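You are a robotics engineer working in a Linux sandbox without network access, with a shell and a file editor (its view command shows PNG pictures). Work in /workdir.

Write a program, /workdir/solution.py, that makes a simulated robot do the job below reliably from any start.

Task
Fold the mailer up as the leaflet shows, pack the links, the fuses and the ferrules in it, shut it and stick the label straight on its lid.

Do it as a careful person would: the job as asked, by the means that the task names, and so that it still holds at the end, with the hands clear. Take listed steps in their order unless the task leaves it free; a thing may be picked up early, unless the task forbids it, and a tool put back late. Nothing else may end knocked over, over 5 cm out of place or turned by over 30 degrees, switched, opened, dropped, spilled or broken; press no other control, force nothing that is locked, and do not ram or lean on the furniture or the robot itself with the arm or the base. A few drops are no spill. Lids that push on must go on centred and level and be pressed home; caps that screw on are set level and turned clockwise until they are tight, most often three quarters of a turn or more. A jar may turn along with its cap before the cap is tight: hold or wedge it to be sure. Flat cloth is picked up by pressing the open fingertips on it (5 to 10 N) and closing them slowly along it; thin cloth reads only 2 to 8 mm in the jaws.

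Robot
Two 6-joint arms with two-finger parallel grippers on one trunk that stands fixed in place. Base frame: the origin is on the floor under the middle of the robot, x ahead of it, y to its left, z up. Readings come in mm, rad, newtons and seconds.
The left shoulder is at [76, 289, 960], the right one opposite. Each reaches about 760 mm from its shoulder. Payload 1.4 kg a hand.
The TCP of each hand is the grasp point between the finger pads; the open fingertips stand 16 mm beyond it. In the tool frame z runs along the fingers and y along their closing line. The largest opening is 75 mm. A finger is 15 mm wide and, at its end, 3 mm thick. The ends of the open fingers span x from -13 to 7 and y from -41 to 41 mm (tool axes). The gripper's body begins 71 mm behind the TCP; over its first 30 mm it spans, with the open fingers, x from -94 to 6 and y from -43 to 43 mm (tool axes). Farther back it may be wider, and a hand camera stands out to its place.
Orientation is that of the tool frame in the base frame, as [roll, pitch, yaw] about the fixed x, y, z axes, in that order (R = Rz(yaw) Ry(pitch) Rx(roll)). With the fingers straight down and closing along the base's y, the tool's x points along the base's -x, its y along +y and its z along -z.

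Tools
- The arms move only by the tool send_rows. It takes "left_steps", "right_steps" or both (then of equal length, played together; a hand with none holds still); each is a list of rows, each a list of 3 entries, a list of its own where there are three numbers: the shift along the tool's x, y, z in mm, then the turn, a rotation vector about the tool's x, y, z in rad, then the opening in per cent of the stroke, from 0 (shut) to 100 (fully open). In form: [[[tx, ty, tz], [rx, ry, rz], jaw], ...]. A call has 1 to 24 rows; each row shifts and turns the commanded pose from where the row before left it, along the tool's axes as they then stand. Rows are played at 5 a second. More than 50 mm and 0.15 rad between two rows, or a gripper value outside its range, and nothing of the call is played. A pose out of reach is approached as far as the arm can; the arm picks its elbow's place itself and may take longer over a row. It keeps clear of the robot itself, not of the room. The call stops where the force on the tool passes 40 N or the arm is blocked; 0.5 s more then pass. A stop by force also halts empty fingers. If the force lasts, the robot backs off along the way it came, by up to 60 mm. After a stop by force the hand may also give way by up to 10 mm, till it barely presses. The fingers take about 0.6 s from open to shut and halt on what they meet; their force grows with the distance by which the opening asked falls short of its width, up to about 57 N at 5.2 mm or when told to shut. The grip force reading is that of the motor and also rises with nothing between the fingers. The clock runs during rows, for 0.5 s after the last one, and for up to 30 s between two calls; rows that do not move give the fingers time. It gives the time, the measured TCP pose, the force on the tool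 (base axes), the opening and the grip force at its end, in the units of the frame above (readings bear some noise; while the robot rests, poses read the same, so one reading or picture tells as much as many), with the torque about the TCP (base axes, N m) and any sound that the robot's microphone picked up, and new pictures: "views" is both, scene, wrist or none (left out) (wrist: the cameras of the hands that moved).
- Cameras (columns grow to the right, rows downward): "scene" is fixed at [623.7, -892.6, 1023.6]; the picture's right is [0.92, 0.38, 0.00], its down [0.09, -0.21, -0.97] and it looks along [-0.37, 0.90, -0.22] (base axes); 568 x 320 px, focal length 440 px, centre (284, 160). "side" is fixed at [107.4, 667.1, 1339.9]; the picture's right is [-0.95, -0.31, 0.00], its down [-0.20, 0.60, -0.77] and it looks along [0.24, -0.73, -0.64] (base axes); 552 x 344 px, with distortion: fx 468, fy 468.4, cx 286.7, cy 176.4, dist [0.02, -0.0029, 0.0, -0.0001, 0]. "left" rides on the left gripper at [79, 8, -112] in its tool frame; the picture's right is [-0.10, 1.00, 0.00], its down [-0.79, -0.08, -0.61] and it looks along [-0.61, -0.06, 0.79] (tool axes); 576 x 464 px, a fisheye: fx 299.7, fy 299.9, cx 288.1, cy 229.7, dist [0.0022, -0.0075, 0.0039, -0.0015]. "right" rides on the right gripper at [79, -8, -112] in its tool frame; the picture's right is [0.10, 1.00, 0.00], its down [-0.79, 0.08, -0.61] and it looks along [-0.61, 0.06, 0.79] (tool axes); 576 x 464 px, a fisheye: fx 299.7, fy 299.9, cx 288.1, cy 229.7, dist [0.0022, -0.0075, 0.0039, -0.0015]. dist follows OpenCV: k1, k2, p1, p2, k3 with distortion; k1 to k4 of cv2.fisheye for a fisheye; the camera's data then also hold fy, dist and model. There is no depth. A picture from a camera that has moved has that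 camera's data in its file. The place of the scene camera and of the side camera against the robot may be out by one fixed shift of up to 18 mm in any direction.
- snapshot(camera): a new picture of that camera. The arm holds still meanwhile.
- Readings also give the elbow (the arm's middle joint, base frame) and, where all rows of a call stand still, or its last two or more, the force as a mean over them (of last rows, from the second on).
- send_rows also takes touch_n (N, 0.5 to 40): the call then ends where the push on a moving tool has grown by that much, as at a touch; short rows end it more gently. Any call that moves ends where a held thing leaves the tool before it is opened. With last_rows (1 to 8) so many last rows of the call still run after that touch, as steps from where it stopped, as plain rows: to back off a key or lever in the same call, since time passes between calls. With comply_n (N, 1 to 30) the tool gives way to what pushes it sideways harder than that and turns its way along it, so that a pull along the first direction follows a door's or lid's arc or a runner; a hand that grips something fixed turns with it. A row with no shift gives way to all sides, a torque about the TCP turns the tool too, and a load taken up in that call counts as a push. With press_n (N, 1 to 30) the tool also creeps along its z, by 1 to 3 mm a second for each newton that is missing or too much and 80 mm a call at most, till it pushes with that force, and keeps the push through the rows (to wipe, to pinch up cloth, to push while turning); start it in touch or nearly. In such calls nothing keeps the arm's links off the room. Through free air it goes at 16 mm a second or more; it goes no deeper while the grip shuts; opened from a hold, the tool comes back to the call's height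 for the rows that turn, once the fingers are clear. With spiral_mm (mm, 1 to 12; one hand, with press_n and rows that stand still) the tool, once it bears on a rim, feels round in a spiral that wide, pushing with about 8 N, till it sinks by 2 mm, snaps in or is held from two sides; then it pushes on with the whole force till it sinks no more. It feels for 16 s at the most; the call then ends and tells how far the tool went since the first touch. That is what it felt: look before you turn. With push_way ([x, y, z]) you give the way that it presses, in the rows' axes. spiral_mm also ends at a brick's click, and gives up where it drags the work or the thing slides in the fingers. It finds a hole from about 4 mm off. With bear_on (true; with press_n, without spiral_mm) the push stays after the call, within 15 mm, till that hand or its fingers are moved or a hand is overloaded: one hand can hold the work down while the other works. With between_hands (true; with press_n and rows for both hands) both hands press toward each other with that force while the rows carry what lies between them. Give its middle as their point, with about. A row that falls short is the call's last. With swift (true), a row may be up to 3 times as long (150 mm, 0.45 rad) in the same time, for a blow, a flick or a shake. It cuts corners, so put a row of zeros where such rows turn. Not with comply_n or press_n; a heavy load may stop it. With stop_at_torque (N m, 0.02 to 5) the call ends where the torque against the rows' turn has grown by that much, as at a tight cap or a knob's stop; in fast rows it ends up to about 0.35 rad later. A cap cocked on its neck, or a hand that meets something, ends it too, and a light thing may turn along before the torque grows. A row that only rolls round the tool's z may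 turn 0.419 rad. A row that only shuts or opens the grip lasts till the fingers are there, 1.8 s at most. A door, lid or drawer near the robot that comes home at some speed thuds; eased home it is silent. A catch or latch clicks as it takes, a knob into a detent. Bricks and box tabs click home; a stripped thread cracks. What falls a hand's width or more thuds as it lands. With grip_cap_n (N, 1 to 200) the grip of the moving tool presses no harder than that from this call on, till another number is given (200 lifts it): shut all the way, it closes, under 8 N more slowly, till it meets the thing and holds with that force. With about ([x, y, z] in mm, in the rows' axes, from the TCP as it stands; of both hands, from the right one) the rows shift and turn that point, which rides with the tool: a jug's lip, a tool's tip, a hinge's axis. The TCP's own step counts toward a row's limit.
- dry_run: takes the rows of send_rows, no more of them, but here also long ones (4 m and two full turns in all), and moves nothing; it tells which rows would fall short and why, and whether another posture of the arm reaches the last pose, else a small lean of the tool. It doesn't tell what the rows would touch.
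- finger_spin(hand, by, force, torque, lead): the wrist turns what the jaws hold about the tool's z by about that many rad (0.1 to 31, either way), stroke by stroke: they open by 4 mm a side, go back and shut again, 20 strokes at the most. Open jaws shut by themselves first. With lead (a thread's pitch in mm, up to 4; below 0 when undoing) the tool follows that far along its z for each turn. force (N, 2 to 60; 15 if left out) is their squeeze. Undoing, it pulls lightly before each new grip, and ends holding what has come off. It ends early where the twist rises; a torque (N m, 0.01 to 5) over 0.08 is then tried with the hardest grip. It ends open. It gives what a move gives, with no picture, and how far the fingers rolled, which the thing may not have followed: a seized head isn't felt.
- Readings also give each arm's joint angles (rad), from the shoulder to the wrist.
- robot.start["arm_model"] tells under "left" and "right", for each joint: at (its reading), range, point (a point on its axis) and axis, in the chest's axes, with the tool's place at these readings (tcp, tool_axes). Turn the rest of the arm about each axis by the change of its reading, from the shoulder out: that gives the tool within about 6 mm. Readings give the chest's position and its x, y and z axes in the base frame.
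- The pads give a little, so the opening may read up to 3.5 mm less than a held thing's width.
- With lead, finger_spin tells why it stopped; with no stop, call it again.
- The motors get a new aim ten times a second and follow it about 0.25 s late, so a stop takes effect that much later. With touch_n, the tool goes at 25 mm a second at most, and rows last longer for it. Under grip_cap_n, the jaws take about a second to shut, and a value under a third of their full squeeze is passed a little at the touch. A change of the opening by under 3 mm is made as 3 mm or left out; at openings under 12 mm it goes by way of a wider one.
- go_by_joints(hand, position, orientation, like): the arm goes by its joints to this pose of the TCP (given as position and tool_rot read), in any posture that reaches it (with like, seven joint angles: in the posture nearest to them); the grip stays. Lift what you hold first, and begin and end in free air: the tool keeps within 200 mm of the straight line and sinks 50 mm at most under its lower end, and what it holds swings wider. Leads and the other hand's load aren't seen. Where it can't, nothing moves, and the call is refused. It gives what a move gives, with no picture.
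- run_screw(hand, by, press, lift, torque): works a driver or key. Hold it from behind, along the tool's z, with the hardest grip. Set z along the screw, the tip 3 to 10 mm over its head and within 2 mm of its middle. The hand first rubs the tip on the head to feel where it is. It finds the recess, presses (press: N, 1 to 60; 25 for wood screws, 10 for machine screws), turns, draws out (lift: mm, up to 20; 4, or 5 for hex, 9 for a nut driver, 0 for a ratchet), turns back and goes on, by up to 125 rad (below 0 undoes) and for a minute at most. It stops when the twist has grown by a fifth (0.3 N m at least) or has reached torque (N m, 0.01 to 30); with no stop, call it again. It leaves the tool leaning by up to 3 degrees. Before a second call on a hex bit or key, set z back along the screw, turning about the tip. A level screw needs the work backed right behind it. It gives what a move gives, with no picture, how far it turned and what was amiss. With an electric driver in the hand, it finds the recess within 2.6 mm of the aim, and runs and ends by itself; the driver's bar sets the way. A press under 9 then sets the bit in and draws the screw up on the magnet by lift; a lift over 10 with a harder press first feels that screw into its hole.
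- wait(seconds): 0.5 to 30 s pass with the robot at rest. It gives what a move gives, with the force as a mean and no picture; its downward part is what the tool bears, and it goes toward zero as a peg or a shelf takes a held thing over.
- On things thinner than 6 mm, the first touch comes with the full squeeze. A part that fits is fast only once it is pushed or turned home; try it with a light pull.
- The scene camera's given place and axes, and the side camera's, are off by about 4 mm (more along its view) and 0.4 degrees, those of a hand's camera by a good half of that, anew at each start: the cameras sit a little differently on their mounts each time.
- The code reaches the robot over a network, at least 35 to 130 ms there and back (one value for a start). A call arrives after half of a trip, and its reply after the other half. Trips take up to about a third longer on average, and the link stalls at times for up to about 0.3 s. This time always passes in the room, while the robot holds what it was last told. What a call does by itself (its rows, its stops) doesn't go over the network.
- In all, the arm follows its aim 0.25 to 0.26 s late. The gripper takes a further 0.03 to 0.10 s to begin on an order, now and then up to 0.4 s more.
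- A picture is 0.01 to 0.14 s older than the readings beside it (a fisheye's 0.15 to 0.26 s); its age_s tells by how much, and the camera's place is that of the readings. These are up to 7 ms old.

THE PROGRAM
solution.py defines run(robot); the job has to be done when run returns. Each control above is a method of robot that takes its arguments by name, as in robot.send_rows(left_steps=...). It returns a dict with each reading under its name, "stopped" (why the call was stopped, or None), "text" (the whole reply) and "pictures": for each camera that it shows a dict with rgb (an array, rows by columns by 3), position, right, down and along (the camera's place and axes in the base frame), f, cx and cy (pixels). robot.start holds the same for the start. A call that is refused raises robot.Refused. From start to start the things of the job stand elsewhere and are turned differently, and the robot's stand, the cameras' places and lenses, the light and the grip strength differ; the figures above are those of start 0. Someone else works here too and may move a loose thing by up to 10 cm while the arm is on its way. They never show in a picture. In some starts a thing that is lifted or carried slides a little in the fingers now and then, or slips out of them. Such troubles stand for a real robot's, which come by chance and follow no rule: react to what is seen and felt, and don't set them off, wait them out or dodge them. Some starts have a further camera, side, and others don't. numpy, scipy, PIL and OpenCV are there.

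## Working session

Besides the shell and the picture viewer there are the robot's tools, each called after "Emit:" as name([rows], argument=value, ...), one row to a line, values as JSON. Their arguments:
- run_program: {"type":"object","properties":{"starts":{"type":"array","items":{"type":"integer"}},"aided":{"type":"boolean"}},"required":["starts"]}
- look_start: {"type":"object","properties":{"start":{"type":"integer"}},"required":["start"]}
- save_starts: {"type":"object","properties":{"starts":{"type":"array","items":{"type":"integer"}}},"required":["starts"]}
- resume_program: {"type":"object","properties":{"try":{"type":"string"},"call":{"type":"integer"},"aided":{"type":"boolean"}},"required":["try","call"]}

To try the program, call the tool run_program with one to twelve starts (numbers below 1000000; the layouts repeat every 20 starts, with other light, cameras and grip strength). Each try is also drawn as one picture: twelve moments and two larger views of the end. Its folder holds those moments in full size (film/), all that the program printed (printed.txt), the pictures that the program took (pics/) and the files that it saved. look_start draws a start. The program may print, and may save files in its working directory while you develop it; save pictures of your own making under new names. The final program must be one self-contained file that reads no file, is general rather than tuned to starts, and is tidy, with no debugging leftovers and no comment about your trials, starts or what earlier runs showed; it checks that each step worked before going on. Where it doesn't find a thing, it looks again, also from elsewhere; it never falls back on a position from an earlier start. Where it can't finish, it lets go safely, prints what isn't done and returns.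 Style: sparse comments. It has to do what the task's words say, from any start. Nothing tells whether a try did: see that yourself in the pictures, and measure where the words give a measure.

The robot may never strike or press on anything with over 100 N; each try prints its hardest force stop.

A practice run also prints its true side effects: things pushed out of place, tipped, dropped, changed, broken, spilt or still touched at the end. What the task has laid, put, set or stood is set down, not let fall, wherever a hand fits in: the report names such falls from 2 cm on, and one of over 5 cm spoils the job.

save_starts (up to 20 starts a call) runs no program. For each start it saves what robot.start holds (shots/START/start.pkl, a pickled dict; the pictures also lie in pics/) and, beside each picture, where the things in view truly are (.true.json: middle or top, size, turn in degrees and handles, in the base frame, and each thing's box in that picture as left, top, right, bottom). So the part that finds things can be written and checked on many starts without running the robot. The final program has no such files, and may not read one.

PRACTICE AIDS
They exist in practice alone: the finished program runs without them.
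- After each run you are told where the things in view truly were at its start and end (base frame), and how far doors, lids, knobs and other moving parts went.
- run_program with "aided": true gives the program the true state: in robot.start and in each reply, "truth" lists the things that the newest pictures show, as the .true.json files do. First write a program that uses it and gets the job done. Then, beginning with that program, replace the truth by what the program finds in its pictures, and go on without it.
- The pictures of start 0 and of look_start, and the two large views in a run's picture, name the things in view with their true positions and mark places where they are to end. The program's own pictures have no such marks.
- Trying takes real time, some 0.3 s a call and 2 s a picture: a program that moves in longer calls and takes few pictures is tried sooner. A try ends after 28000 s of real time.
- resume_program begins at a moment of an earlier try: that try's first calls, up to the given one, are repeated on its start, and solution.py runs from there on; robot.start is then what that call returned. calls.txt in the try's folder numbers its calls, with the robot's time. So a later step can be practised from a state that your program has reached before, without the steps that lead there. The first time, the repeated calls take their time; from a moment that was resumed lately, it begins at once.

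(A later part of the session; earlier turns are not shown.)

```bash
cd /workdir && cat src/f_pack.py src/g_run.py
```

```text
# ----------------------------------------------------------------- packing

def pack(hand, name, floor):
    """Takes a carton by its long sides and sets it down in the box at the given height."""
    job = hand.job
    held = hand.way((8, 0, floor + 3.5), 33, 0, 180, 66)
    grip = inv(job.box @ pose((5, 0, floor + CARTON[2] / 2))) @ held.T

    def around(carton):
        ways = [held.but(T=carton @ flat(0, 0, 0, turn) @ grip) for turn in (0, math.pi)]
        return max(ways, key=lambda way: hand.arm.joints(way)[1])

    def round_wing(way):
        u, v, _ = hand.place(way)
        return [hand.way(p, 33, 0, 180, way.jaw) for p in ((min(u, 150), max(v, 225), 98), (-15, 225, 98), (-15, 120, 98))]
    hand.reach(*round_wing(around(job.things[name]))[1::-1])
    pick = around(job.fetch(name, hand, lambda carton: [around(carton).moved(UP * 80, 25)]))
    hand.reach(pick.moved(UP * 25))
    hand.move(pick.but(step=6), pick.but(jaw=52))
    hand.move(*[pick.but(jaw=0)] * 6, grip_cap_n=10)
    if not 40 < hand.arm.width < 50:
        raise Trouble(f'the {name} are not between the fingers')
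    above, held = hand.aim.moved(UP * 85, 12), held.but(jaw=0)
    over = hand.shifted(held, (-6, 0, 88 - floor))
    hand.reach(above, *round_wing(above), over, carrying=True)
    hand.reach(hand.shifted(held, (0, 0, 14), 10), carrying=True)
    hand.move(hand.shifted(held, (0, 0, 1), 4), carrying=True)
    hand.move(*[hand.aim.but(jaw=60)] * 3)
    hand.reach(over.but(jaw=60, step=12), hand.way((-15, 120, 98), 33, 0, 180, 60))


# ---------------------------------------------------------------- shutting

LID_HINGE = np.array([51.5, 0, 70.9])
WING = ((0, 30, 60, 90, 120, 158), (52, 55, 58, 62, 65, 68), (-1, 4, 14, 27, 42, 52), (180,) * 6)


def on_lid(lid, r, n=HALF_CARD):
    return LID_HINGE + r * forth(lid) - n * forth(lid + 90)


def on_tuck(lid, tuck, r, n=HALF_CARD):
    return on_lid(lid, 100, 0) + r * forth(lid + tuck) - n * forth(lid + tuck + 90)


def grip_lid(hand):
    def at(jaw, **changes):
        return hand.way(on_lid(hand.job.angles['lid'], 42, 0) + (0, 60, 0), 0, 70, 90, jaw, **changes)
    hand.reach(hand.way((10, 200, 180), 5, 55, 100, 44), at(44).drawn_back(95))
    hand.move(at(44, step=12), at(0), at(0), at(0), grip_cap_n=200)
    if hand.arm.width > 6:
        raise Trouble('the lid is not between the fingers')
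    hand.move(at(0, force=(-1.5, 0, -5)))


def free_lid(hand):
    way = hand.aim.but(load=NO_LOAD)
    hand.move(way, way.but(jaw=40), way.but(jaw=44))
    hand.reach(hand.aim.drawn_back(95), hand.way((-10, 200, 170), 5, 50, 100))


def fold_tuck(hand, top=108):
    """The hand on the lid pushes back as hard as this one pushes on the flap."""
    job, holder = hand.job, hand.other
    held = holder.aim

    def at(k, n=5, push=0):
        p = on_tuck(0, k, np.interp(k, (0, 50), (55, 50)), n) + (0, 12, 0)
        return hand.way(p, np.interp(k, (20, 146), (-5, 22)), 42, 90, force=forth(k + 90) * push, step=10)
    start = job.angles['tuck flap']
    first = at(start, 18)
    hand.reach(hand.way((0, 170, 250), 0, 40, 100), hand.shifted(first, (0, 50, 40)))
    hand.move(first.but(step=12), at(start, 5, 2))
    arc = [at(k, 4, 4.5) for k in np.linspace(start, top, 20)]
    job.move({hand.name: arc, holder.name: [held.pushing(-way.load[:3] * (1, 1, 0)) for way in arc]})
    job.move({hand.name: [at(top), at(80), at(45)], holder.name: [held]})
    hand.reach(hand.shifted(at(45), (0, 60, 25)))
    job.look({'tuck flap': 57})
    job.need('tuck flap', 40, 80)


def fold_wing(hand, force):
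    job, name = hand.job, hand.name + ' lid wing'

    def at(e, r=38, push=0, gap=5):
        return behind_flap(hand, (51.5, 72), 1, e, r, 108, WING, push, gap)
    for more in (0, 1.5, 3):
        start = job.angles[name]
        first = at(start, 40, gap=20)
        if start < 45:
            hand.reach(hand.shifted(first, (0, 45, 70), 25))
        hand.reach(hand.shifted(first, (0, 35, 25)))
        hand.move(first, *[at(e, push=np.interp(e, (90, 150), (2.4, force + more))) for e in np.linspace(start, 158, 9)])
        job.wait(8)
        hand.reach(at(135), at(105), at(75), hand.shifted(at(75), (0, 70, 25)))
        job.look({name: 92})
        if job.angles[name] > 86:
            break
    job.need(name, 83, 104)


def shut_lid(hand):
    """One fingertip on the tuck flap and one on the lid steer the flap in behind the front wall."""
    job = hand.job
    slack = job.angles['tuck flap']

    def between(far, near, force):
        line = far - near
        return hand.way((far + near) / 2 + (0, 10, 3), atand(line[2] / line[0]), 35, 90, norm(line), force=force, step=7)

    def flap_push(lid, tuck):
        return forth(lid + tuck + 90) * 4.5 * min(1, (tuck - slack) / 60)

    def lead(lid, tuck, jaw, n=HALF_CARD):
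        near = on_tuck(lid, tuck, 42, n)
        return between(near - jaw * forth(85), near, flap_push(lid, tuck))

    def pinch(lid, tuck, r):
        return between(on_lid(lid, r), on_tuck(lid, tuck, 42), flap_push(lid, tuck) + forth(lid + 90) * np.interp(lid, (15, 50), (1.3, 3.3)))

    def press(lid, jaw, back, down):
        return between(on_lid(lid, 68), on_lid(lid, 68) + jaw * forth(90 + back), (0, 0, -down))
    start = job.angles['lid']
    first = lead(start, slack, 60, 12)
    hand.reach(hand.shifted(first, (-10, 80, 25)), hand.shifted(first, (0, 0, 15)))
    hand.move(first, lead(start + 2, 78, 60), lead(start + 6, 92, 54), pinch(15, 95, 80), pinch(24, 96, 76), pinch(33, 98, 72),
              pinch(38, 106, 69), pinch(41, 118, 67), pinch(44, 130, 66), pinch(52, 130, 66), pinch(63, 126, 66))
    hand.move(press(66, 52, 22, 4), press(76, 62, 8, 5), press(88, 62, 0, 8), press(91, 62, 0, 14))
    job.wait(20)
    hand.reach(press(88, 62, 0, 0), hand.shifted(press(88, 62, 0, 0), (0, 0, 70)))
    job.look({'lid': 91, 'tuck flap': 92})


# --------------------------------------------------------------- the label

LABEL_GRIP = 12.0
LID_TOP = 72.0


def label_way(frame, u, z, back=45, jaw=0, step=6):
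    """The fingertips above or below the label's middle line; frame is where the label lies."""
    R = rot((0, math.radians(90 - back), 0)) @ axes((cosd(10), sind(10), 0), (0, 1, 0))
    return Way(frame @ pose((u - LABEL[0] / 2, 0, z), R), jaw, step=step)


def peel_label(hand):
    job = hand.job
    frame = job.fetch('label', hand, lambda label: [label_way(label, -35, 60, jaw=30, step=25)])
    hand.reach(label_way(frame, -22, 6, jaw=26, step=15))
    hand.reach(label_way(frame, -10, 1, jaw=26))
    hand.move(label_way(frame, LABEL_GRIP, 0, jaw=26, step=4), *[label_way(frame, LABEL_GRIP, 0)] * 4, grip_cap_n=200)
    hand.move(label_way(frame, LABEL_GRIP + 3, 15), label_way(frame, LABEL_GRIP + 8, 35), label_way(frame, LABEL_GRIP + 10, 60),
              label_way(frame, LABEL_GRIP, 95, step=12))


def lay_label(hand):
    """The label's far end is set on the lid and held there while the fingers slide out from under the near end."""
    job, helper = hand.job, hand.other
    goal = job.box @ pose((1, -20, LID_TOP))
    free = LABEL[0] - LABEL_GRIP

    def slanted(a, lift=0, **changes):
        return label_way(goal, LABEL[0] - free * cosd(a), free * sind(a) + lift, **changes)

    def on_label(u, z=0, press=0, **changes):
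        return helper.way((u, 24, LID_TOP + z), -14, 35, 90, force=(0, 0, -press), **changes)
    hand.reach(slanted(47, 14, step=12))
    hand.move(slanted(45, -1, step=4), slanted(30), slanted(15, back=50), slanted(7, back=52))
    helper.reach(helper.shifted(on_label(27), (0, 60, 60)), on_label(27, 14))
    helper.move(on_label(27, step=4), on_label(27, press=6))
    hand.move(slanted(7, back=52, jaw=12), label_way(goal, -12, 7, 52, 12, 4))
    hand.reach(label_way(goal, -20, 50, 45, 12, 12), rest(hand))
    for u in (9, -9, -27):
        helper.move(helper.aim.moved(UP * 9, 10), on_label(u, 9, step=10), on_label(u, step=4), *[on_label(u, press=7)] * 2)
    let_go(helper)


# ----------------------------------------------------------------- the job

THINGS = {'links': 0.72, 'fuses': 0.72, 'ferrules': 0.72, 'label': 0.52}


class Job(Rig):
    """The robot together with what it knows of the table."""

    def __init__(self, robot):
        super().__init__(robot)
        self.hands = {name: Hand(self, name) for name in HANDS}
        self.sight = Sight(self.arms.values())
        self.sight.place[0] = 350
        self.things = {}

    @property
    def box(self):
        return self.sight.box()

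    @property
    def angles(self):
        return dict(zip(CREASES, self.sight.angles))

    def need(self, name, low, high=180):
        angle = self.angles[name]
        if not low <= angle <= high:
            raise Trouble(f'the {name} stands at {angle:.0f} degrees')
        return angle

    def views(self, hands=HANDS):
        return [View(self.arms[hand], self.robot.snapshot(camera=hand)['pictures'][hand], self.arms.values()) for hand in hands]

    def keeping_aims(self, fit, *arguments):
        """A fit changes where the hands are thought to be; they are not to move for that."""
        before = {hand: arm.tip() for hand, arm in self.arms.items()}
        result = fit(*arguments)
        for hand, arm in self.arms.items():
            arm.aim = arm.aim.but(T=arm.tip() @ inv(before[hand]) @ arm.aim.T)
        return result

    def look(self, expected=None, slid=6):
        self.keeping_aims(self.sight.track, self.views(), expected or {}, slid)
        self.sight.settle()

    def approach(self, paths):
        """Goes to the mailer, and again if it is found to have moved meanwhile."""
        for _ in range(3):
            before = self.box
            self.move(paths(), free=True)
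            self.look()
            if norm(gap(before, self.box)[:3]) < 10:
                return

    def survey(self):
        """Finds the flat card, and learns the arms' errors from several views of it."""
        sight, seen = self.sight, []
        stands = (((-10, 150, 215), 0, 0, 180), ((10, 125, 125), 35, 0, 180), ((50, 140, 125), 0, 42, 170), ((30, 130, 110), 0, 35, 90))
        room = {name: [hand.way(*stand) for stand in stands] for name, hand in self.hands.items()}
        for k in range(len(stands)):
            self.move({name: [ways[k]] for name, ways in room.items()}, free=True)
            seen += self.views()
            if k == 0:
                sight.shift(seen, 154, 49)
            self.keeping_aims(sight.refine, seen, np.r_[20, 20, 0.1, np.full(len(CREASES), 0.5)])
        sight.settle()
        for name in THINGS:
            place, score = max((find_thing(view, name) for view in seen), key=lambda found: found[1])
            self.things[name] = place if score > THINGS[name] else self.search(name)

    def spot(self, name, hand):
        place, score = find_thing(self.views([hand.name])[0], name)
        return place if score > THINGS[name] else None

    def search(self, name):
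        """Looks for a thing from several places above its side of the table."""
        hand = self.hands[LEFT if name == 'label' else RIGHT]
        for x, y in ((370, 300), (450, 260), (400, 400), (310, 220)):
            hand.reach(Way(pose((x, y * SIDE[hand.name], 930), axes((0.1, 0, -1), (-1, 0, 0))), 0))
            place = self.spot(name, hand)
            if place is not None:
                return place
        raise Trouble(f'found no {name}')

    def fetch(self, name, hand, ways):
        """Goes to a thing until it is seen to lie where the hand is aimed."""
        for _ in range(4):
            before = self.things[name]
            hand.reach(*ways(before))
            place = self.spot(name, hand)
            self.things[name] = self.search(name) if place is None else place
            if place is not None and norm(gap(before, place)[:3]) < 14:
                return place
        raise Trouble(f'could not get to the {name}')

    def choose_spot(self):
        """How far left to work, so that the card clears the cartons' board and the hand clears the label feeder."""
        def room(y):
            card = apply(flat(self.near_x(), y, 0, math.radians(8)), EDGE_AT)
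            cartons = [np.maximum(abs(apply(inv(self.things[name]), card)[:, :2]) - (58, 40), 0) for name in COLOURS]
            board = min(norm(beyond, axis=1).min() for beyond in cartons)
            return min(board - 10, self.things['label'][1, 3] - y - 325, 0) - 0.05 * abs(y)
        return max(range(-80, 61, 4), key=room)

    def near_x(self):
        return np.clip(self.box[0, 3], 305, 365)


def fold_walls(job):
    left, right = job.hands.values()
    x, y = job.box[0, 3], job.choose_spot()
    drag(job, flat(job.near_x(), y, TABLE + HALF_CARD, math.radians(8)), np.clip(380 - x, -85, 85), 108, 5, 22)
    crease_walls(left)
    raise_back_wall(left)
    job.need('back wall', 75)
    let_go(right)
    drag(job, flat(372, y, TABLE + HALF_CARD, 0), 0, 180, 3, 15)
    hold_side(right)
    raise_front_wall(left)
    job.need('front wall', 75)
    let_go(right)
    right.reach(rest(right))


def fold_sides(job):
    left, right = job.hands.values()
    fold_side(right, True)
    fold_side(left, False)


def pack_all(job):
    for k, name in enumerate(('links', 'fuses', 'ferrules')):
        pack(job.hands[RIGHT], name, HALF_CARD + CARTON[2] * k)
    job.hands[RIGHT].reach(rest(job.hands[RIGHT]))
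    job.look()


def shut(job):
    left, right = job.hands.values()
    grip_lid(left)
    fold_tuck(right)
    fold_wing(right, 2.4)
    right.reach(rest(right))
    free_lid(left)
    grip_front_wall(right)
    fold_wing(left, 3.8)
    left.reach(rest(left))
    free_front_wall(right)
    job.look()
    shut_lid(right)
    job.need('lid', 86)


def stick_label(job):
    left, right = job.hands.values()
    right.reach(rest(right))
    peel_label(left)
    lay_label(left)
    right.reach(rest(right))
    job.look()


def whole(job):
    job.survey()
    for step in (fold_walls, fold_sides, pack_all, shut, stick_label):
        step(job)
```

```bash
cd /workdir && cat dry.py see.py r lg.sh; cat x_dev.py b.py; ls; ls runs tries 2>/dev/null | tail -5
```

```text
# dry.py [starts]: whole job on a fake robot; worst clearances per step against feeder, cartons, leaflet, slab, arms, joints
from see import *
import clr
from fitcap import armgap
STEPS='survey drag take_ear crease_walls raise_back_wall raise_front_wall grip_front_wall fold_ear trim_back_wall stand_side roll_side latch_side pack grip_lid fold_tuck fold_wing shut_lid peel_label lay_label'.split()
class Fake(Job):
    def __init__(s,k):
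        st=pickle.load(open(f'shots/{k}/start.pkl','rb')); s.arms={h:Arm(h,st) for h in HANDS}; s.hands={h:Hand(s,h) for h in HANDS}; s.sight=Sight(s.arms.values()); s.sight.place[0]=350
        T=s.T=truth(k); s.things={n:flat(*T[n]['centre'],math.radians((T[n]['yaw']+90*(n=='label')+90)%180-90)) for n in THINGS}; s.worst={}; s.rows=0; s.last=None
        s.m=np.r_[T['mailer']['centre'][:2],math.radians(T['mailer']['yaw']+90)]
    heard=property(lambda s:'click',lambda s,v:0)
    def wait(s,t): s.rows+=t*5
    def survey(s):
        s.views=lambda *a:[]; s.sight.shift=lambda *a:setattr(s.sight,'place',s.m.copy()); s.sight.refine=s.sight.settle=lambda *a:0; keep=dict(s.things)
        sys.modules['see'].find_thing=lambda v,n:(keep[n],1); s.views=lambda *a:[0]; Job.survey(s)
    def look(s,expected=None,slid=6,**k):
        for n,a in (expected or {}).items(): s.sight.angles[CREASES.index(n)]=a
        if slid==25: g=sys._getframe(1).f_locals['goal']; s.sight.place=np.r_[g[:2,3],yaw_of(g)]
    def move(s,paths,*a,**k):
        f=sys._getframe(1); names=[]
        while f: names.append(f.f_code.co_name); f=f.f_back
        step=next((n for n in names if n in STEPS),names[2]); plan={h:s.arms[h].expand(w) for h,w in paths.items()}; n=max(map(len,plan.values())); s.rows+=n+3
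        for i in range(n):
            for h,W in plan.items(): a=s.arms[h]; a.aim=W[min(i,len(W)-1)]; a.q=a.joints(a.aim)[0]; a.width=46 if step=='pack' else a.aim.jaw
            if i%2 and i<n-1: continue
            o={}
            for h in plan:
                w=s.arms[h].aim; Q,rad,mg=clr.skin(h,w); H=h[0].upper(); Qc,_,_=clr.skin(h,w.but(T=clr.cmd(h,w)@TO_TIP))
                o[H+'joint']=mg*200; o[H+'slab']=(clr.box(Qc,(72,0,825),(100,400,35))-rad)[:-8].min()-5
                o[H+'feeder']=(clr.box(apply(inv(s.things['label']),Q),(45,0,-38),(60,59,37.5))-rad)[18*(step=='peel_label'):].min()
                if step!='pack': o[H+'carton']=min((clr.box(apply(inv(s.things[n]),Q),(0,0,-4),(45,30,12))-rad).min() for n in COLOURS)
                foot=max(s.m[0]+360,598); o[H+'leaf']=np.where(abs(Q[:,1]-s.m[1])<260,(foot-Q[:,0])*cosd(29)+(Q[:,2]-720)*sind(29)-rad,99).min()
            o['arms']=armgap({h:clr.cmd(h,a.aim) for h,a in s.arms.items()},{h:a.aim.jaw for h,a in s.arms.items()})[0]-10
            for kk,v in o.items(): s.worst[step,kk]=min(s.worst.get((step,kk),99),v)
if __name__=='__main__':
    R={}
    for k in map(int,sys.argv[1:] or range(20)):
        g=Fake(k); whole(g)
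        for key,v in g.worst.items():
            if v<8: R.setdefault(key,[]).append((round(v),k))
    print('seconds',g.rows/5)
    for key,v in R.items(): v.sort(); print(*key,len(v),' '.join(f'{a}@{b}' for a,b in v[:5]))
# dev: loads the code base and draws overlays
import glob,sys,pickle,json,time
from scipy.linalg import block_diag
exec(''.join(open(f).read() for f in sorted(glob.glob('/workdir/src/[a-g]_*.py'))))
np.set_printoptions(precision=1,suppress=True,linewidth=170)
def truth(s): return {t['name']:t for f in glob.glob(f'/workdir/shots/{s}/pics/*.true.json') for t in json.load(open(f))['things']}
def overlay(S,v,k=1.5,gain=1):
    im=cv2.resize(np.uint8(np.clip(v.lens['rgb'][...,::-1]*float(gain),0,255)),None,fx=k,fy=k,interpolation=cv2.INTER_CUBIC); e=Edges(v,S.frames(),S.angles); m,sh=e.match(np.hypot(1,1.2*e.per_mm))
    for c in cv2.findContours(np.uint8(cv2.resize(v.free,None,fx=k,fy=k)<5000),cv2.RETR_LIST,1)[0]: cv2.polylines(im,[c],True,(255,120,0))
    for p,s,i in zip(e.at,sh,e.inner): cv2.circle(im,tuple(np.int32(((p+.5)*k-.5)*8)),10,((0,255,255) if i else (0,255,0)) if s>.3 else (0,0,255),-1,cv2.LINE_AA,3)
    return im
def sheet(ims,cols=3,out='/workdir/v/a.png'):
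    ims=list(ims)
    while len(ims)%cols: ims.append(ims[0]*0)
    cv2.imwrite(out,np.vstack([np.hstack(ims[i:i+cols]) for i in range(0,len(ims),cols)]))
#!/bin/bash
cd /workdir; PYTHONPATH=/workdir:$PYTHONPATH python3 "$@"
cat $(ls -d runs/* | tail -1)/log.txt | tr -s ' ' | sed 's/\[ /[/g' | cut -c1-${1:-150}

import pickle, time, sys
np.set_printoptions(precision=1,suppress=True,linewidth=170)
CAL={(5, 'left'): [-0.0316, 0.0394, -0.0487, 0.0764, -0.0246, 0.0254], (5, 'right'): [-0.0056, -0.0014, 0.015, -0.0087, 0.0009, 0.0071], (16, 'left'): [0.0022, 0.0198, -0.0296, 0.0491, 0.0488, -0.0018], (16, 'right'): [-0.0058, -0.0256, 0.0434, -0.0517, -0.0282, -0.0335],(0,'left'):[0]*6,(0,'right'):[0]*6}
LOG=open('log.txt','w')
def log(*a): print(*a,file=LOG,flush=True)
def short(n): return n.replace('left ','L').replace('right ','R').replace(' wall','').replace('wall ','').replace(' ear','E').replace('lid ','').replace(' flap','')
class Dev(Rig):
    "truth for eyes"
    def __init__(s,robot,start,state=None):
        s.n=-1; s.states={}; s.things={}; s.angles={n:0 for n in PANELS}; s.box=np.eye(4); s.told={}; s.depth=0; s.keepon=0
        super().__init__(robot)
        s.hands={h:Hand(s,h) for h in HANDS}
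        for h in HANDS: s.arms[h].offset=np.array(CAL[start,h]); s.arms[h].aim=Way(s.arms[h].tip(),75.)
        if state:
            d=pickle.loads(state); s.n=d['n']; s.things={**d['things'],**s.things}; s.box=d['M']
            for h,a in s.arms.items():
                a.command=d['cmd'][h]; a.drag=d['ff'][h]; a.trim=d.get('trim',{h:np.zeros(6)})[h]; w=d['aim'][h]; a.aim=Way(w[0],w[1],np.r_[w[2],np.zeros(6-len(w[2]))],w[3])
            s.angles.update({n:s.things['mailer '+n]['now'] for n in PANELS if 'mailer '+n in s.things}); s.told=dict(s.angles)
        else: s.place()
        s.save()
    def take(s,r):
        super().take(r); s.n+=1; s.r=r
        for t in r.get('truth',[]): s.things[t['name']]=t
        for l in r.get('text','').split('\n'):
            if re.search('leant|heard|stopped in|out of reach|body',l): log('  !',s.n,l[:120])
        return r
    def state(s): return pickle.dumps(dict(n=s.n,things=s.things,M=s.box,cmd={h:a.command for h,a in s.arms.items()},ff={h:a.drag for h,a in s.arms.items()},trim={h:a.trim for h,a in s.arms.items()},aim={h:tuple(a.aim) for h,a in s.arms.items()}))
    def save(s):
        s.states[s.n]=s.state()
        if not hasattr(type(s.robot),'shot'): pickle.dump(s.states,open('states.pkl','wb'))
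    def wait(s,t): super().wait(t); s.save()
    def snap(s,cam): s.take(s.robot.snapshot(camera=cam)); s.save(); s.report([],'snap')
    def move(s,paths,views='none',*a,**k):
        f=sys._getframe(1)
        while f.f_code.co_name in ('move','reach'): f=f.f_back
        for h,P in paths.items():
            m=min(s.arms[h].joints(w)[1] for w in P)
            if m<0: log('  LIMIT',h,f.f_code.co_name,round(m,2))
        if s.keepon and not k.get('free'): views='wrist'
        s.depth+=1
        try: super().move(paths,views,*a,**k)
        finally:
            s.depth-=1
            if not s.depth: s.save(); s.report(paths,f.f_code.co_name)
        if hasattr(type(s.robot),'shot') and not s.depth and views!='none': s.robot.shot(f.f_code.co_name)
    def report(s,hands,tag):
        Mi=inv(s.box); txt=f'{s.n} {tag}'; m=s.things['mailer']; I=lambda v:','.join(str(int(round(x))) for x in v)
        for h in hands: a=s.arms[h]; txt+=f" {h[0]} e{I(Mi[:3,:3]@gap(a.aim.T,a.tip())[:3]*(1,SIDE[h],1))} F{I(a.force)}"
        if tag=='latch_side' or tag=='roll_side':
            h=list(hands)[0]; H=s.hands[h]; o,t,i=[s.things[f'mailer {h} {k}']['now'] for k in ('outer wall','wall top','inner wall')]
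            txt+=f" tip{I(H.local())} palm{I(H.local(PALM))} w{H.arm.width:.0f} tab{83.1+71.1*cosd(o)+6.9*cosd(o+t)+72*cosd(o+t+i):.1f}"
        d=np.r_[apply(Mi,m['centre'])[:2],m['yaw']+90-math.degrees(yaw_of(s.box)),m['tilt'] or 0]
        if abs(d).max()>1.6: txt+=' box'+I(d)
        for n in PANELS:
            a=s.things.get('mailer '+n,{}).get('now',0)
            if abs(a-s.told.get(n,0))>2.5: txt+=f' {short(n)}={a:.0f}'; s.told[n]=a
        for n in ('links','fuses','ferrules','label'):
            t=s.things.get(n)
            if t:
                d=np.r_[apply(Mi,t['centre']),t['yaw']-math.degrees(yaw_of(s.box)),t['tilt'] or 0]
                if abs(d-s.told.setdefault(n,d)).max()>2: txt+=f' {n}'+I(d); s.told[n]=d
        log(txt)
    def place(s): m=s.things['mailer']; s.box=flat(*m['centre'][:2],721.4,math.radians(m['yaw']+90))
    def look(s,hand=None,*names):
        for n in names:
            for cam in ('scene','side','left','right',0):
                if any(t['name']=='mailer '+n for t in s.r.get('truth',[])): break
                if not cam: log('STALE',n); break
                s.snap(cam)
        s.angles.update({n:s.things['mailer '+n]['now'] for n in PANELS if 'mailer '+n in s.things}); s.place(); s.save()
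    def find(s,name,hand=None):
        t=s.things[name]; return flat(*t['centre'],math.radians(t['yaw']+90*(name=='label')))
    def need(s,name,lo,hi=999):
        a=s.angles[name]
        if not lo<=a<=hi: raise Trouble(f'the {name} stands at {a:.0f} degrees')
        return a
def stepwise(g):
    "every way a call of its own, with pictures"
    g.keepon=1; old=g.move
    def move(paths,*a,**k):
        if len(paths)>1 or g.depth: return old(paths,*a,**k)
        (h,W),=paths.items(); last=None
        for w in W: old({h:[w]},*a,**k)
    g.move=move
import sys, pickle, glob, os
# b.py start "code" [run call]
src=''.join(open(f).read() for f in sorted(glob.glob('src/[a-f]_*.py')))+open('x_dev.py').read()
st=pickle.load(open(glob.glob(f'runs/{sys.argv[3]}*/states.pkl')[0],'rb'))[int(sys.argv[4])] if len(sys.argv)>3 else None
code=src+f'\nSTATE={st!r}\ndef run(robot):\n    g=job=Dev(robot,{sys.argv[1]},STATE); L,R=g.hands.values()\n    try:\n        '+sys.argv[2].replace('\n','\n        ')+'\n    except Trouble as e: log("TROUBLE",e)\n'
open('solution.py','w').write(code)
# stub run: catches slips and joint limits
import numpy as np
os.makedirs('/tmp/stub',exist_ok=True); start=pickle.load(open(f'shots/{sys.argv[1]}/start.pkl','rb')) if not st else None; os.chdir('/tmp/stub')
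N={}; exec(compile(code.replace("raise Trouble(","log('stub',"),'solution.py','exec'),N)
class Stub:
    shot=lambda s,t:0
    def __init__(s):
        s.T=dict(pickle.loads(st)['cmd']) if st else {h:N['read_pose'](start,h) for h in N['HANDS']}; s.j={h:75 for h in s.T}; s.start=s.r()
        if not st:
            import json; s.start['truth']=[t for f in glob.glob(f'/workdir/shots/{sys.argv[1]}/pics/*.true.json') for t in (lambda d:d if isinstance(d,list) else d['things'])(json.load(open(f)))]
    def r(s):
        d=dict(stopped=None,text='heard: click',pictures={})
        for h,T in s.T.items(): d.update({h+'_position':T[:3,3],h+'_tool_rot':N['Rotation'].from_matrix(T[:3,:3]).as_euler('xyz'),h+'_gripper_width':s.j[h],h+'_force':[0,0,0],h+'_moment':[0,0,0],h+'_grasp_force':0})
        return d
    def send_rows(s,**k):
        for h in s.T:
            for a,b,j in k.get(h+'_steps',[]): s.T[h]=s.T[h]@N['twist'](np.r_[a,b]); s.j[h]=j*.75
        return s.r()
    wait=snapshot=lambda s,**k:s.r()
N['run'](Stub())
print(''.join(l for l in open('log.txt') if 'LIMIT' in l)[:600],end='')
ang.py
b.py
build.py
calib1.pkl
calib1.py
calib2.py
calib3.py
clr.py
coll.py
coll2.py
d.py
dry.py
e1.py
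e2.py
f.sh
fing.py
fitcap.py
flatfit.py
geo.py
layouts.py
lg.sh
log.txt
lr.sh
mont.py
pics
r
rep.py
runs
scan.py
see.py
shots
solution.py
src
st
start0
steps.py
steps_keep.py
steps_old.py
steps_v2.py
steps_v3.py
t.py
tab.py
v
w
x_cal.py
x_calib.py
x_card.py
x_dev.py
x_rig.py
096_start16
097_start16
098_start16
099_start16
100_start16
```

```bash
cd /workdir && df -h . | tail -1; du -sh runs; grep -rhoE ".{0,80}out of reach.{0,260}" runs/*/printed.txt runs/*/log.txt runs/*/calls.txt 2>/dev/null | awk '!s[substr($0,length($0)-60)]++' | head -8; ls runs/100_start16 runs/100_start16/pics | head -20; head -c 500 runs/100_start16/calls.txt; cat clr.py
```

```text
/dev/vda        252G  2.4G   79G   3% /
902M	runs
left hand out of reach, approached as far as the arm can: row 14 (row 14: the arm would meet the robot's body; short by 8.0 mm and 0.087 rad)
[-123.8   32.8   35.8] err [ 8.   1.8 21.6] F [ 1.2 -0.4  2. ] w 0.0  left hand out of reach, approached as far as the arm can: row 3 (row 3: the arm would meet the robot's body; short by 4.0 mm and 0.0 rad)
39  l e[ 0  4 32] F[ 2 -1  1]  [0 0] 5   left hand out of reach, approached as far as the arm can: row 1 (row 1: the arm would meet the robot's body; short by 3.0 mm and 0.017 rad)
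13 creased l e[-10   1  -4] F[ 0  0 -1]  [1 0] 7   left hand out of reach, approached as far as the arm can: row 10 (row 10: the arm would meet the other arm; short by 4.0 mm and 0.017 rad)
[ 19 -52 -85] F[ 1 -1 -2]  [0 0] 3  Linner=144 Louter=83 Lwall_top=14 left hand out of reach, approached as far as the arm can: row 6 (row 6: the arm would meet the robot's body; short by 5.0 mm and 0.0 rad)
ront=73 Rback_ear=90 Rfront_ear=90 Rinner=121 Router=90 Rwall_top=59 right hand out of reach, approached as far as the arm can: row 9 (row 9: the arm would meet the robot's body; short by 13.0 mm and 0.035 rad)
 F[-5  2  5] r e[-7 -5  1] F[ 0 -2 25]  [0 0] 0  back=42 Lback_ear=28 left hand out of reach, approached as far as the arm can: row 5 (row 5: the arm would meet the other arm; short by 11.0 mm and 0.035 rad)
 F[ 1  0 -2] r e[-2 -2  2] F[-1 -1 22]  [0 0] 0  back=42 Lback_ear=28 left hand out of reach, approached as far as the arm can: row 5 (row 5: the arm would meet the other arm; short by 3.0 mm and 0.0 rad)
runs/100_start16:
calls.txt
film
film.png
log.txt
pics
printed.txt
solution.py
states.pkl

runs/100_start16/pics:
313_scene.json
313_scene.png
314_left.json
314_left.png
315_left.json
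315_left.png
316_left.json
316_left.png
317_left.json
1 4.0 s send_rows
2 6.4 s send_rows
3 8.2 s send_rows
4 11.9 s send_rows
5 14.6 s send_rows
6 16.8 s send_rows
7 19.4 s send_rows
8 21.0 s send_rows
9 23.8 s send_rows
10 28.6 s send_rows
11 32.4 s send_rows
12 36.0 s send_rows
13 39.5 s send_rows
14 46.1 s wait
15 48.1 s send_rows
16 50.7 s send_rows
17 52.7 s send_rows
18 56.7 s send_rows
19 59.9 s send_rows
20 65.4 s wait
21 68.8 s send_rows
22 68.9 s snapshot
23 69.0 s snapshot
24 69.0 s snapshot
25 69.1 s snapshot
26 74.5 s send_rows
27 75.# design aid: clearances of ways against the card. from clr import *; g=rig(); ...
import glob,sys,pickle
exec(''.join(open(f).read() for f in sorted(glob.glob('/workdir/src/[a-c]_*.py'))))
np.set_printoptions(precision=1,suppress=True,linewidth=170)
FP=np.array([(0,2,-3.5),(16,4.5,-13),(30,7,-22),(50,15,-38),(68,23,-62),(76,23.5,-94),(87,23.5,-94)])
def _grid(P,st=5):
    P=np.array(P,float); G=np.stack(np.meshgrid(np.arange(P[:,0].min(),P[:,0].max(),st),np.arange(P[:,1].min(),P[:,1].max(),st)),-1).reshape(-1,2)
    G=G[[cv2.pointPolygonTest(np.float32(P),tuple(map(float,p)),False)>0 for p in G]]
    Ed=np.vstack([np.linspace(a,b,int(norm(a-b)/2)+2) for a,b in zip(P,np.roll(P,1,0))]); G=np.vstack([G.reshape(-1,2),Ed]); return np.c_[G,np.zeros(len(G))]
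GRID={n:_grid(p.outline) for n,p in PANELS.items()}
def ang(**A):
    o={}
    for k,v in A.items():
        for n in PANELS:
            if k.replace('_',' ') in n and not(k=='lid' and n!='lid'): o[n]=v
    return o
BOXED=dict(wall=90,ear=90)
def card(M,A): F=panel_frames(A); return {n:apply(M@F[n],GRID[n]) for n in PANELS}
def seg(P,a,b): t=np.clip((P-a)@(b-a)/((b-a)@(b-a)),0,1); return norm(P-a-t[:,None]*(b-a),axis=1)
def box(P,c,h): q=abs(P-c)-h; return norm(np.maximum(q,0),axis=1)+np.minimum(q.max(1),0)
def cyl(P,a,b,r):
    e=unit(b-a); t=(P-a)@e; q=np.c_[norm(P-a-t[:,None]*e,axis=1)-r,abs(t-norm(b-a)/2)-norm(b-a)/2]; return norm(np.maximum(q,0),axis=1)+np.minimum(q.max(1),0)
def links(h,T):
    q,mg=inverse(h,T); A=pose((0,300*SIDE[h],0)); ways=np.array([[0,0,-SIDE[h]],[0,1,0],[0,1,0],[0,1,0]],float); out=[]
    for at,w,a in zip(JOINT_AT,ways,q-JOINT_ZERO): A=A@screw(at,w,a); out.append(A)
    return apply(out[2],[(140,0,1284),(325,0,1284)]),apply(out[3],[(399,0,1320),(399,0,1380)]),apply(out[3],[(325,0,1284),(399,0,1330)]),mg
def sdf(h,w,P,tip=0):
    T=w.T@TO_TCP; Q=apply(inv(T),P); d=16-Q[:,2]; y=abs(Q[:,1])-w.jaw/2; fo,mo,li,mg=links(h,T); A=np.array
    q=np.c_[np.maximum(tip-d,d-87),np.maximum(Q[:,0]-6,(np.interp(d,FP[:,0],FP[:,2])-Q[:,0])*.75),np.maximum(-y,(y-np.interp(d,FP[:,0],FP[:,1]))*.95)]
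    return {'finger':norm(np.maximum(q,0),axis=1)+np.minimum(q.max(1),0),'palm':np.minimum(box(Q,(-44,0,-82),(50,42,11)),box(Q,(-82,0,-84),(12,62,10))),'neck':cyl(Q,A([-44,0,-90.]),A([-44,0,-190.]),29),
      'camera':np.minimum(box(Q,(84,8*SIDE[h],-118),(12,12,12)),seg(Q,A([-20,0,-118.]),A([79,8*SIDE[h],-118.]))-4),'motor':np.minimum(cyl(P,*mo,30),seg(P,*li)-28),'fore':seg(P,*fo)-30}
def skin(h,w):
    T=w.T@TO_TCP; fo,mo,li,mg=links(h,T); j=w.jaw/2
    P=[(x,s*(j+t),16-d) for d,t,x0 in FP for x in (x0,(x0+6)/2,6) for s in (1,-1)]+[(x,y,z) for x in (-94,-44,6) for y in (-42,0,42) for z in (-71,-93)]+[(-94,y,-84) for y in (-62,62)]+[(84+a,8*SIDE[h]+b,-118+c) for a in (-12,12) for b in (-12,12) for c in (-12,12)]
    B=np.vstack([apply(T,[(-44,0,z) for z in range(-110,-171,-20)]),np.linspace(mo[0],mo[0]+(mo[1]-mo[0])*.7,3),np.linspace(*li,3)]); F=np.linspace(*fo,8)
    return np.vstack([apply(T,P),B,F]),np.r_[np.zeros(len(P)),np.full(len(B)+len(F),30)],mg
def sh(n): return n.replace('left ','L').replace('right ','R').replace(' wall','').replace('lid w','w').replace(' flap','')
def cmd(h,w):
    q=inverse(h,w.T@TO_TCP)[0]; _,P,A=chain(h,q); return forward(h,q+(np.cross(A,w.T[:3,3]-P)@w.load[:3]+A@w.load[3:])/STIFFNESS)
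def least(ways,C,skip=(),tip=0,n=3):
    o=[]; names=[k for k in C if not any(s in k for s in skip)]; P=np.vstack([C[k] for k in names]); who=np.repeat(names,[len(C[k]) for k in names])
    for h,w in ways.items():
        for k,v in sdf(h,w,P,tip).items(): i=v.argmin(); o.append((v[i]-1.4,h[0].upper()+k+'/'+sh(who[i])))
        Q,rad,mg=skin(h,w); o+=[(mg*200,h[0]+'joint'),((box(Q,(72,0,825),(100,400,35))-rad)[:-8].min()-12,h[0]+'slab'),((Q[:,2]-rad)[18:].min()-720,h[0]+'table')]
    if len(ways)>1:
        from fitcap import armgap
        o.append((armgap({h:cmd(h,w) for h,w in ways.items()},{h:w.jaw for h,w in ways.items()})[0]-15,'arms'))
    o=[(round(a),b) for a,b in sorted(o)]; return o[0] if n==1 else ' '.join(f'{b}:{a}' for a,b in o[:n])
class G:
    def __init__(s,x=372,y=0,yaw=0,**A):
        s.box=flat(x,y,721.4,math.radians(yaw)); s.angles={n:0 for n in PANELS}|ang(**A); s.heard='click'; s.skip=(); s.quiet=0
        s.arms={h:Arm(h,{h+'_position':(322,300*SIDE[h],938),h+'_tool_rot':(math.pi,0,math.pi),h+'_gripper_width':0,h+'_force':(0,0,0)}) for h in HANDS}; s.hands={h:Hand(s,h) for h in HANDS}
    def aim(s,h): return s.arms[h].aim
    def wait(s,t): pass
    def look(s,*a): pass
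    def need(s,n,lo,hi=0): return max(s.angles[n],lo)
    def move(s,paths,*a,**k):
        C=card(s.box,s.angles)
        for h,W in paths.items():
            for w in W:
                s.arms[h].aim=w
                if not s.quiet: print('  ',least({k:a.aim for k,a in s.arms.items()},C,s.skip))
        if not s.quiet: print('-')
def draw(ways,C,out='v/a.png',views=((0,2),(1,2),(1,0)),at=(400,0,830),k=1.1,size=400):
    ims=[]
    for a,b in views:
        im=np.full((size,size,3),255,np.uint8); f=lambda P:np.int32(np.c_[size/2+(P[:,a]-at[a])*k*(1 if a==0 else -1),size/2-(P[:,b]-at[b])*k])
        for n,P in C.items():
            for p in f(P): cv2.circle(im,tuple(map(int,p)),0,(40,110,170))
        for h,w in ways:
            Q,rad,_=skin(h,w); c=(200,0,0) if h==LEFT else (0,0,200)
            for i in (0,1): cv2.polylines(im,[cv2.convexHull(f(Q[i:18:2]))]+[cv2.convexHull(f(Q[12+i:42:2]))],True,c)
            cv2.polylines(im,[cv2.convexHull(f(Q[42:62])),cv2.convexHull(f(Q[62:70]))],True,c)
            for p in f(Q[70:]): cv2.circle(im,tuple(map(int,p)),int(30*k),c)
        ims.append(im)
    cv2.imwrite(out,np.hstack(ims))
```

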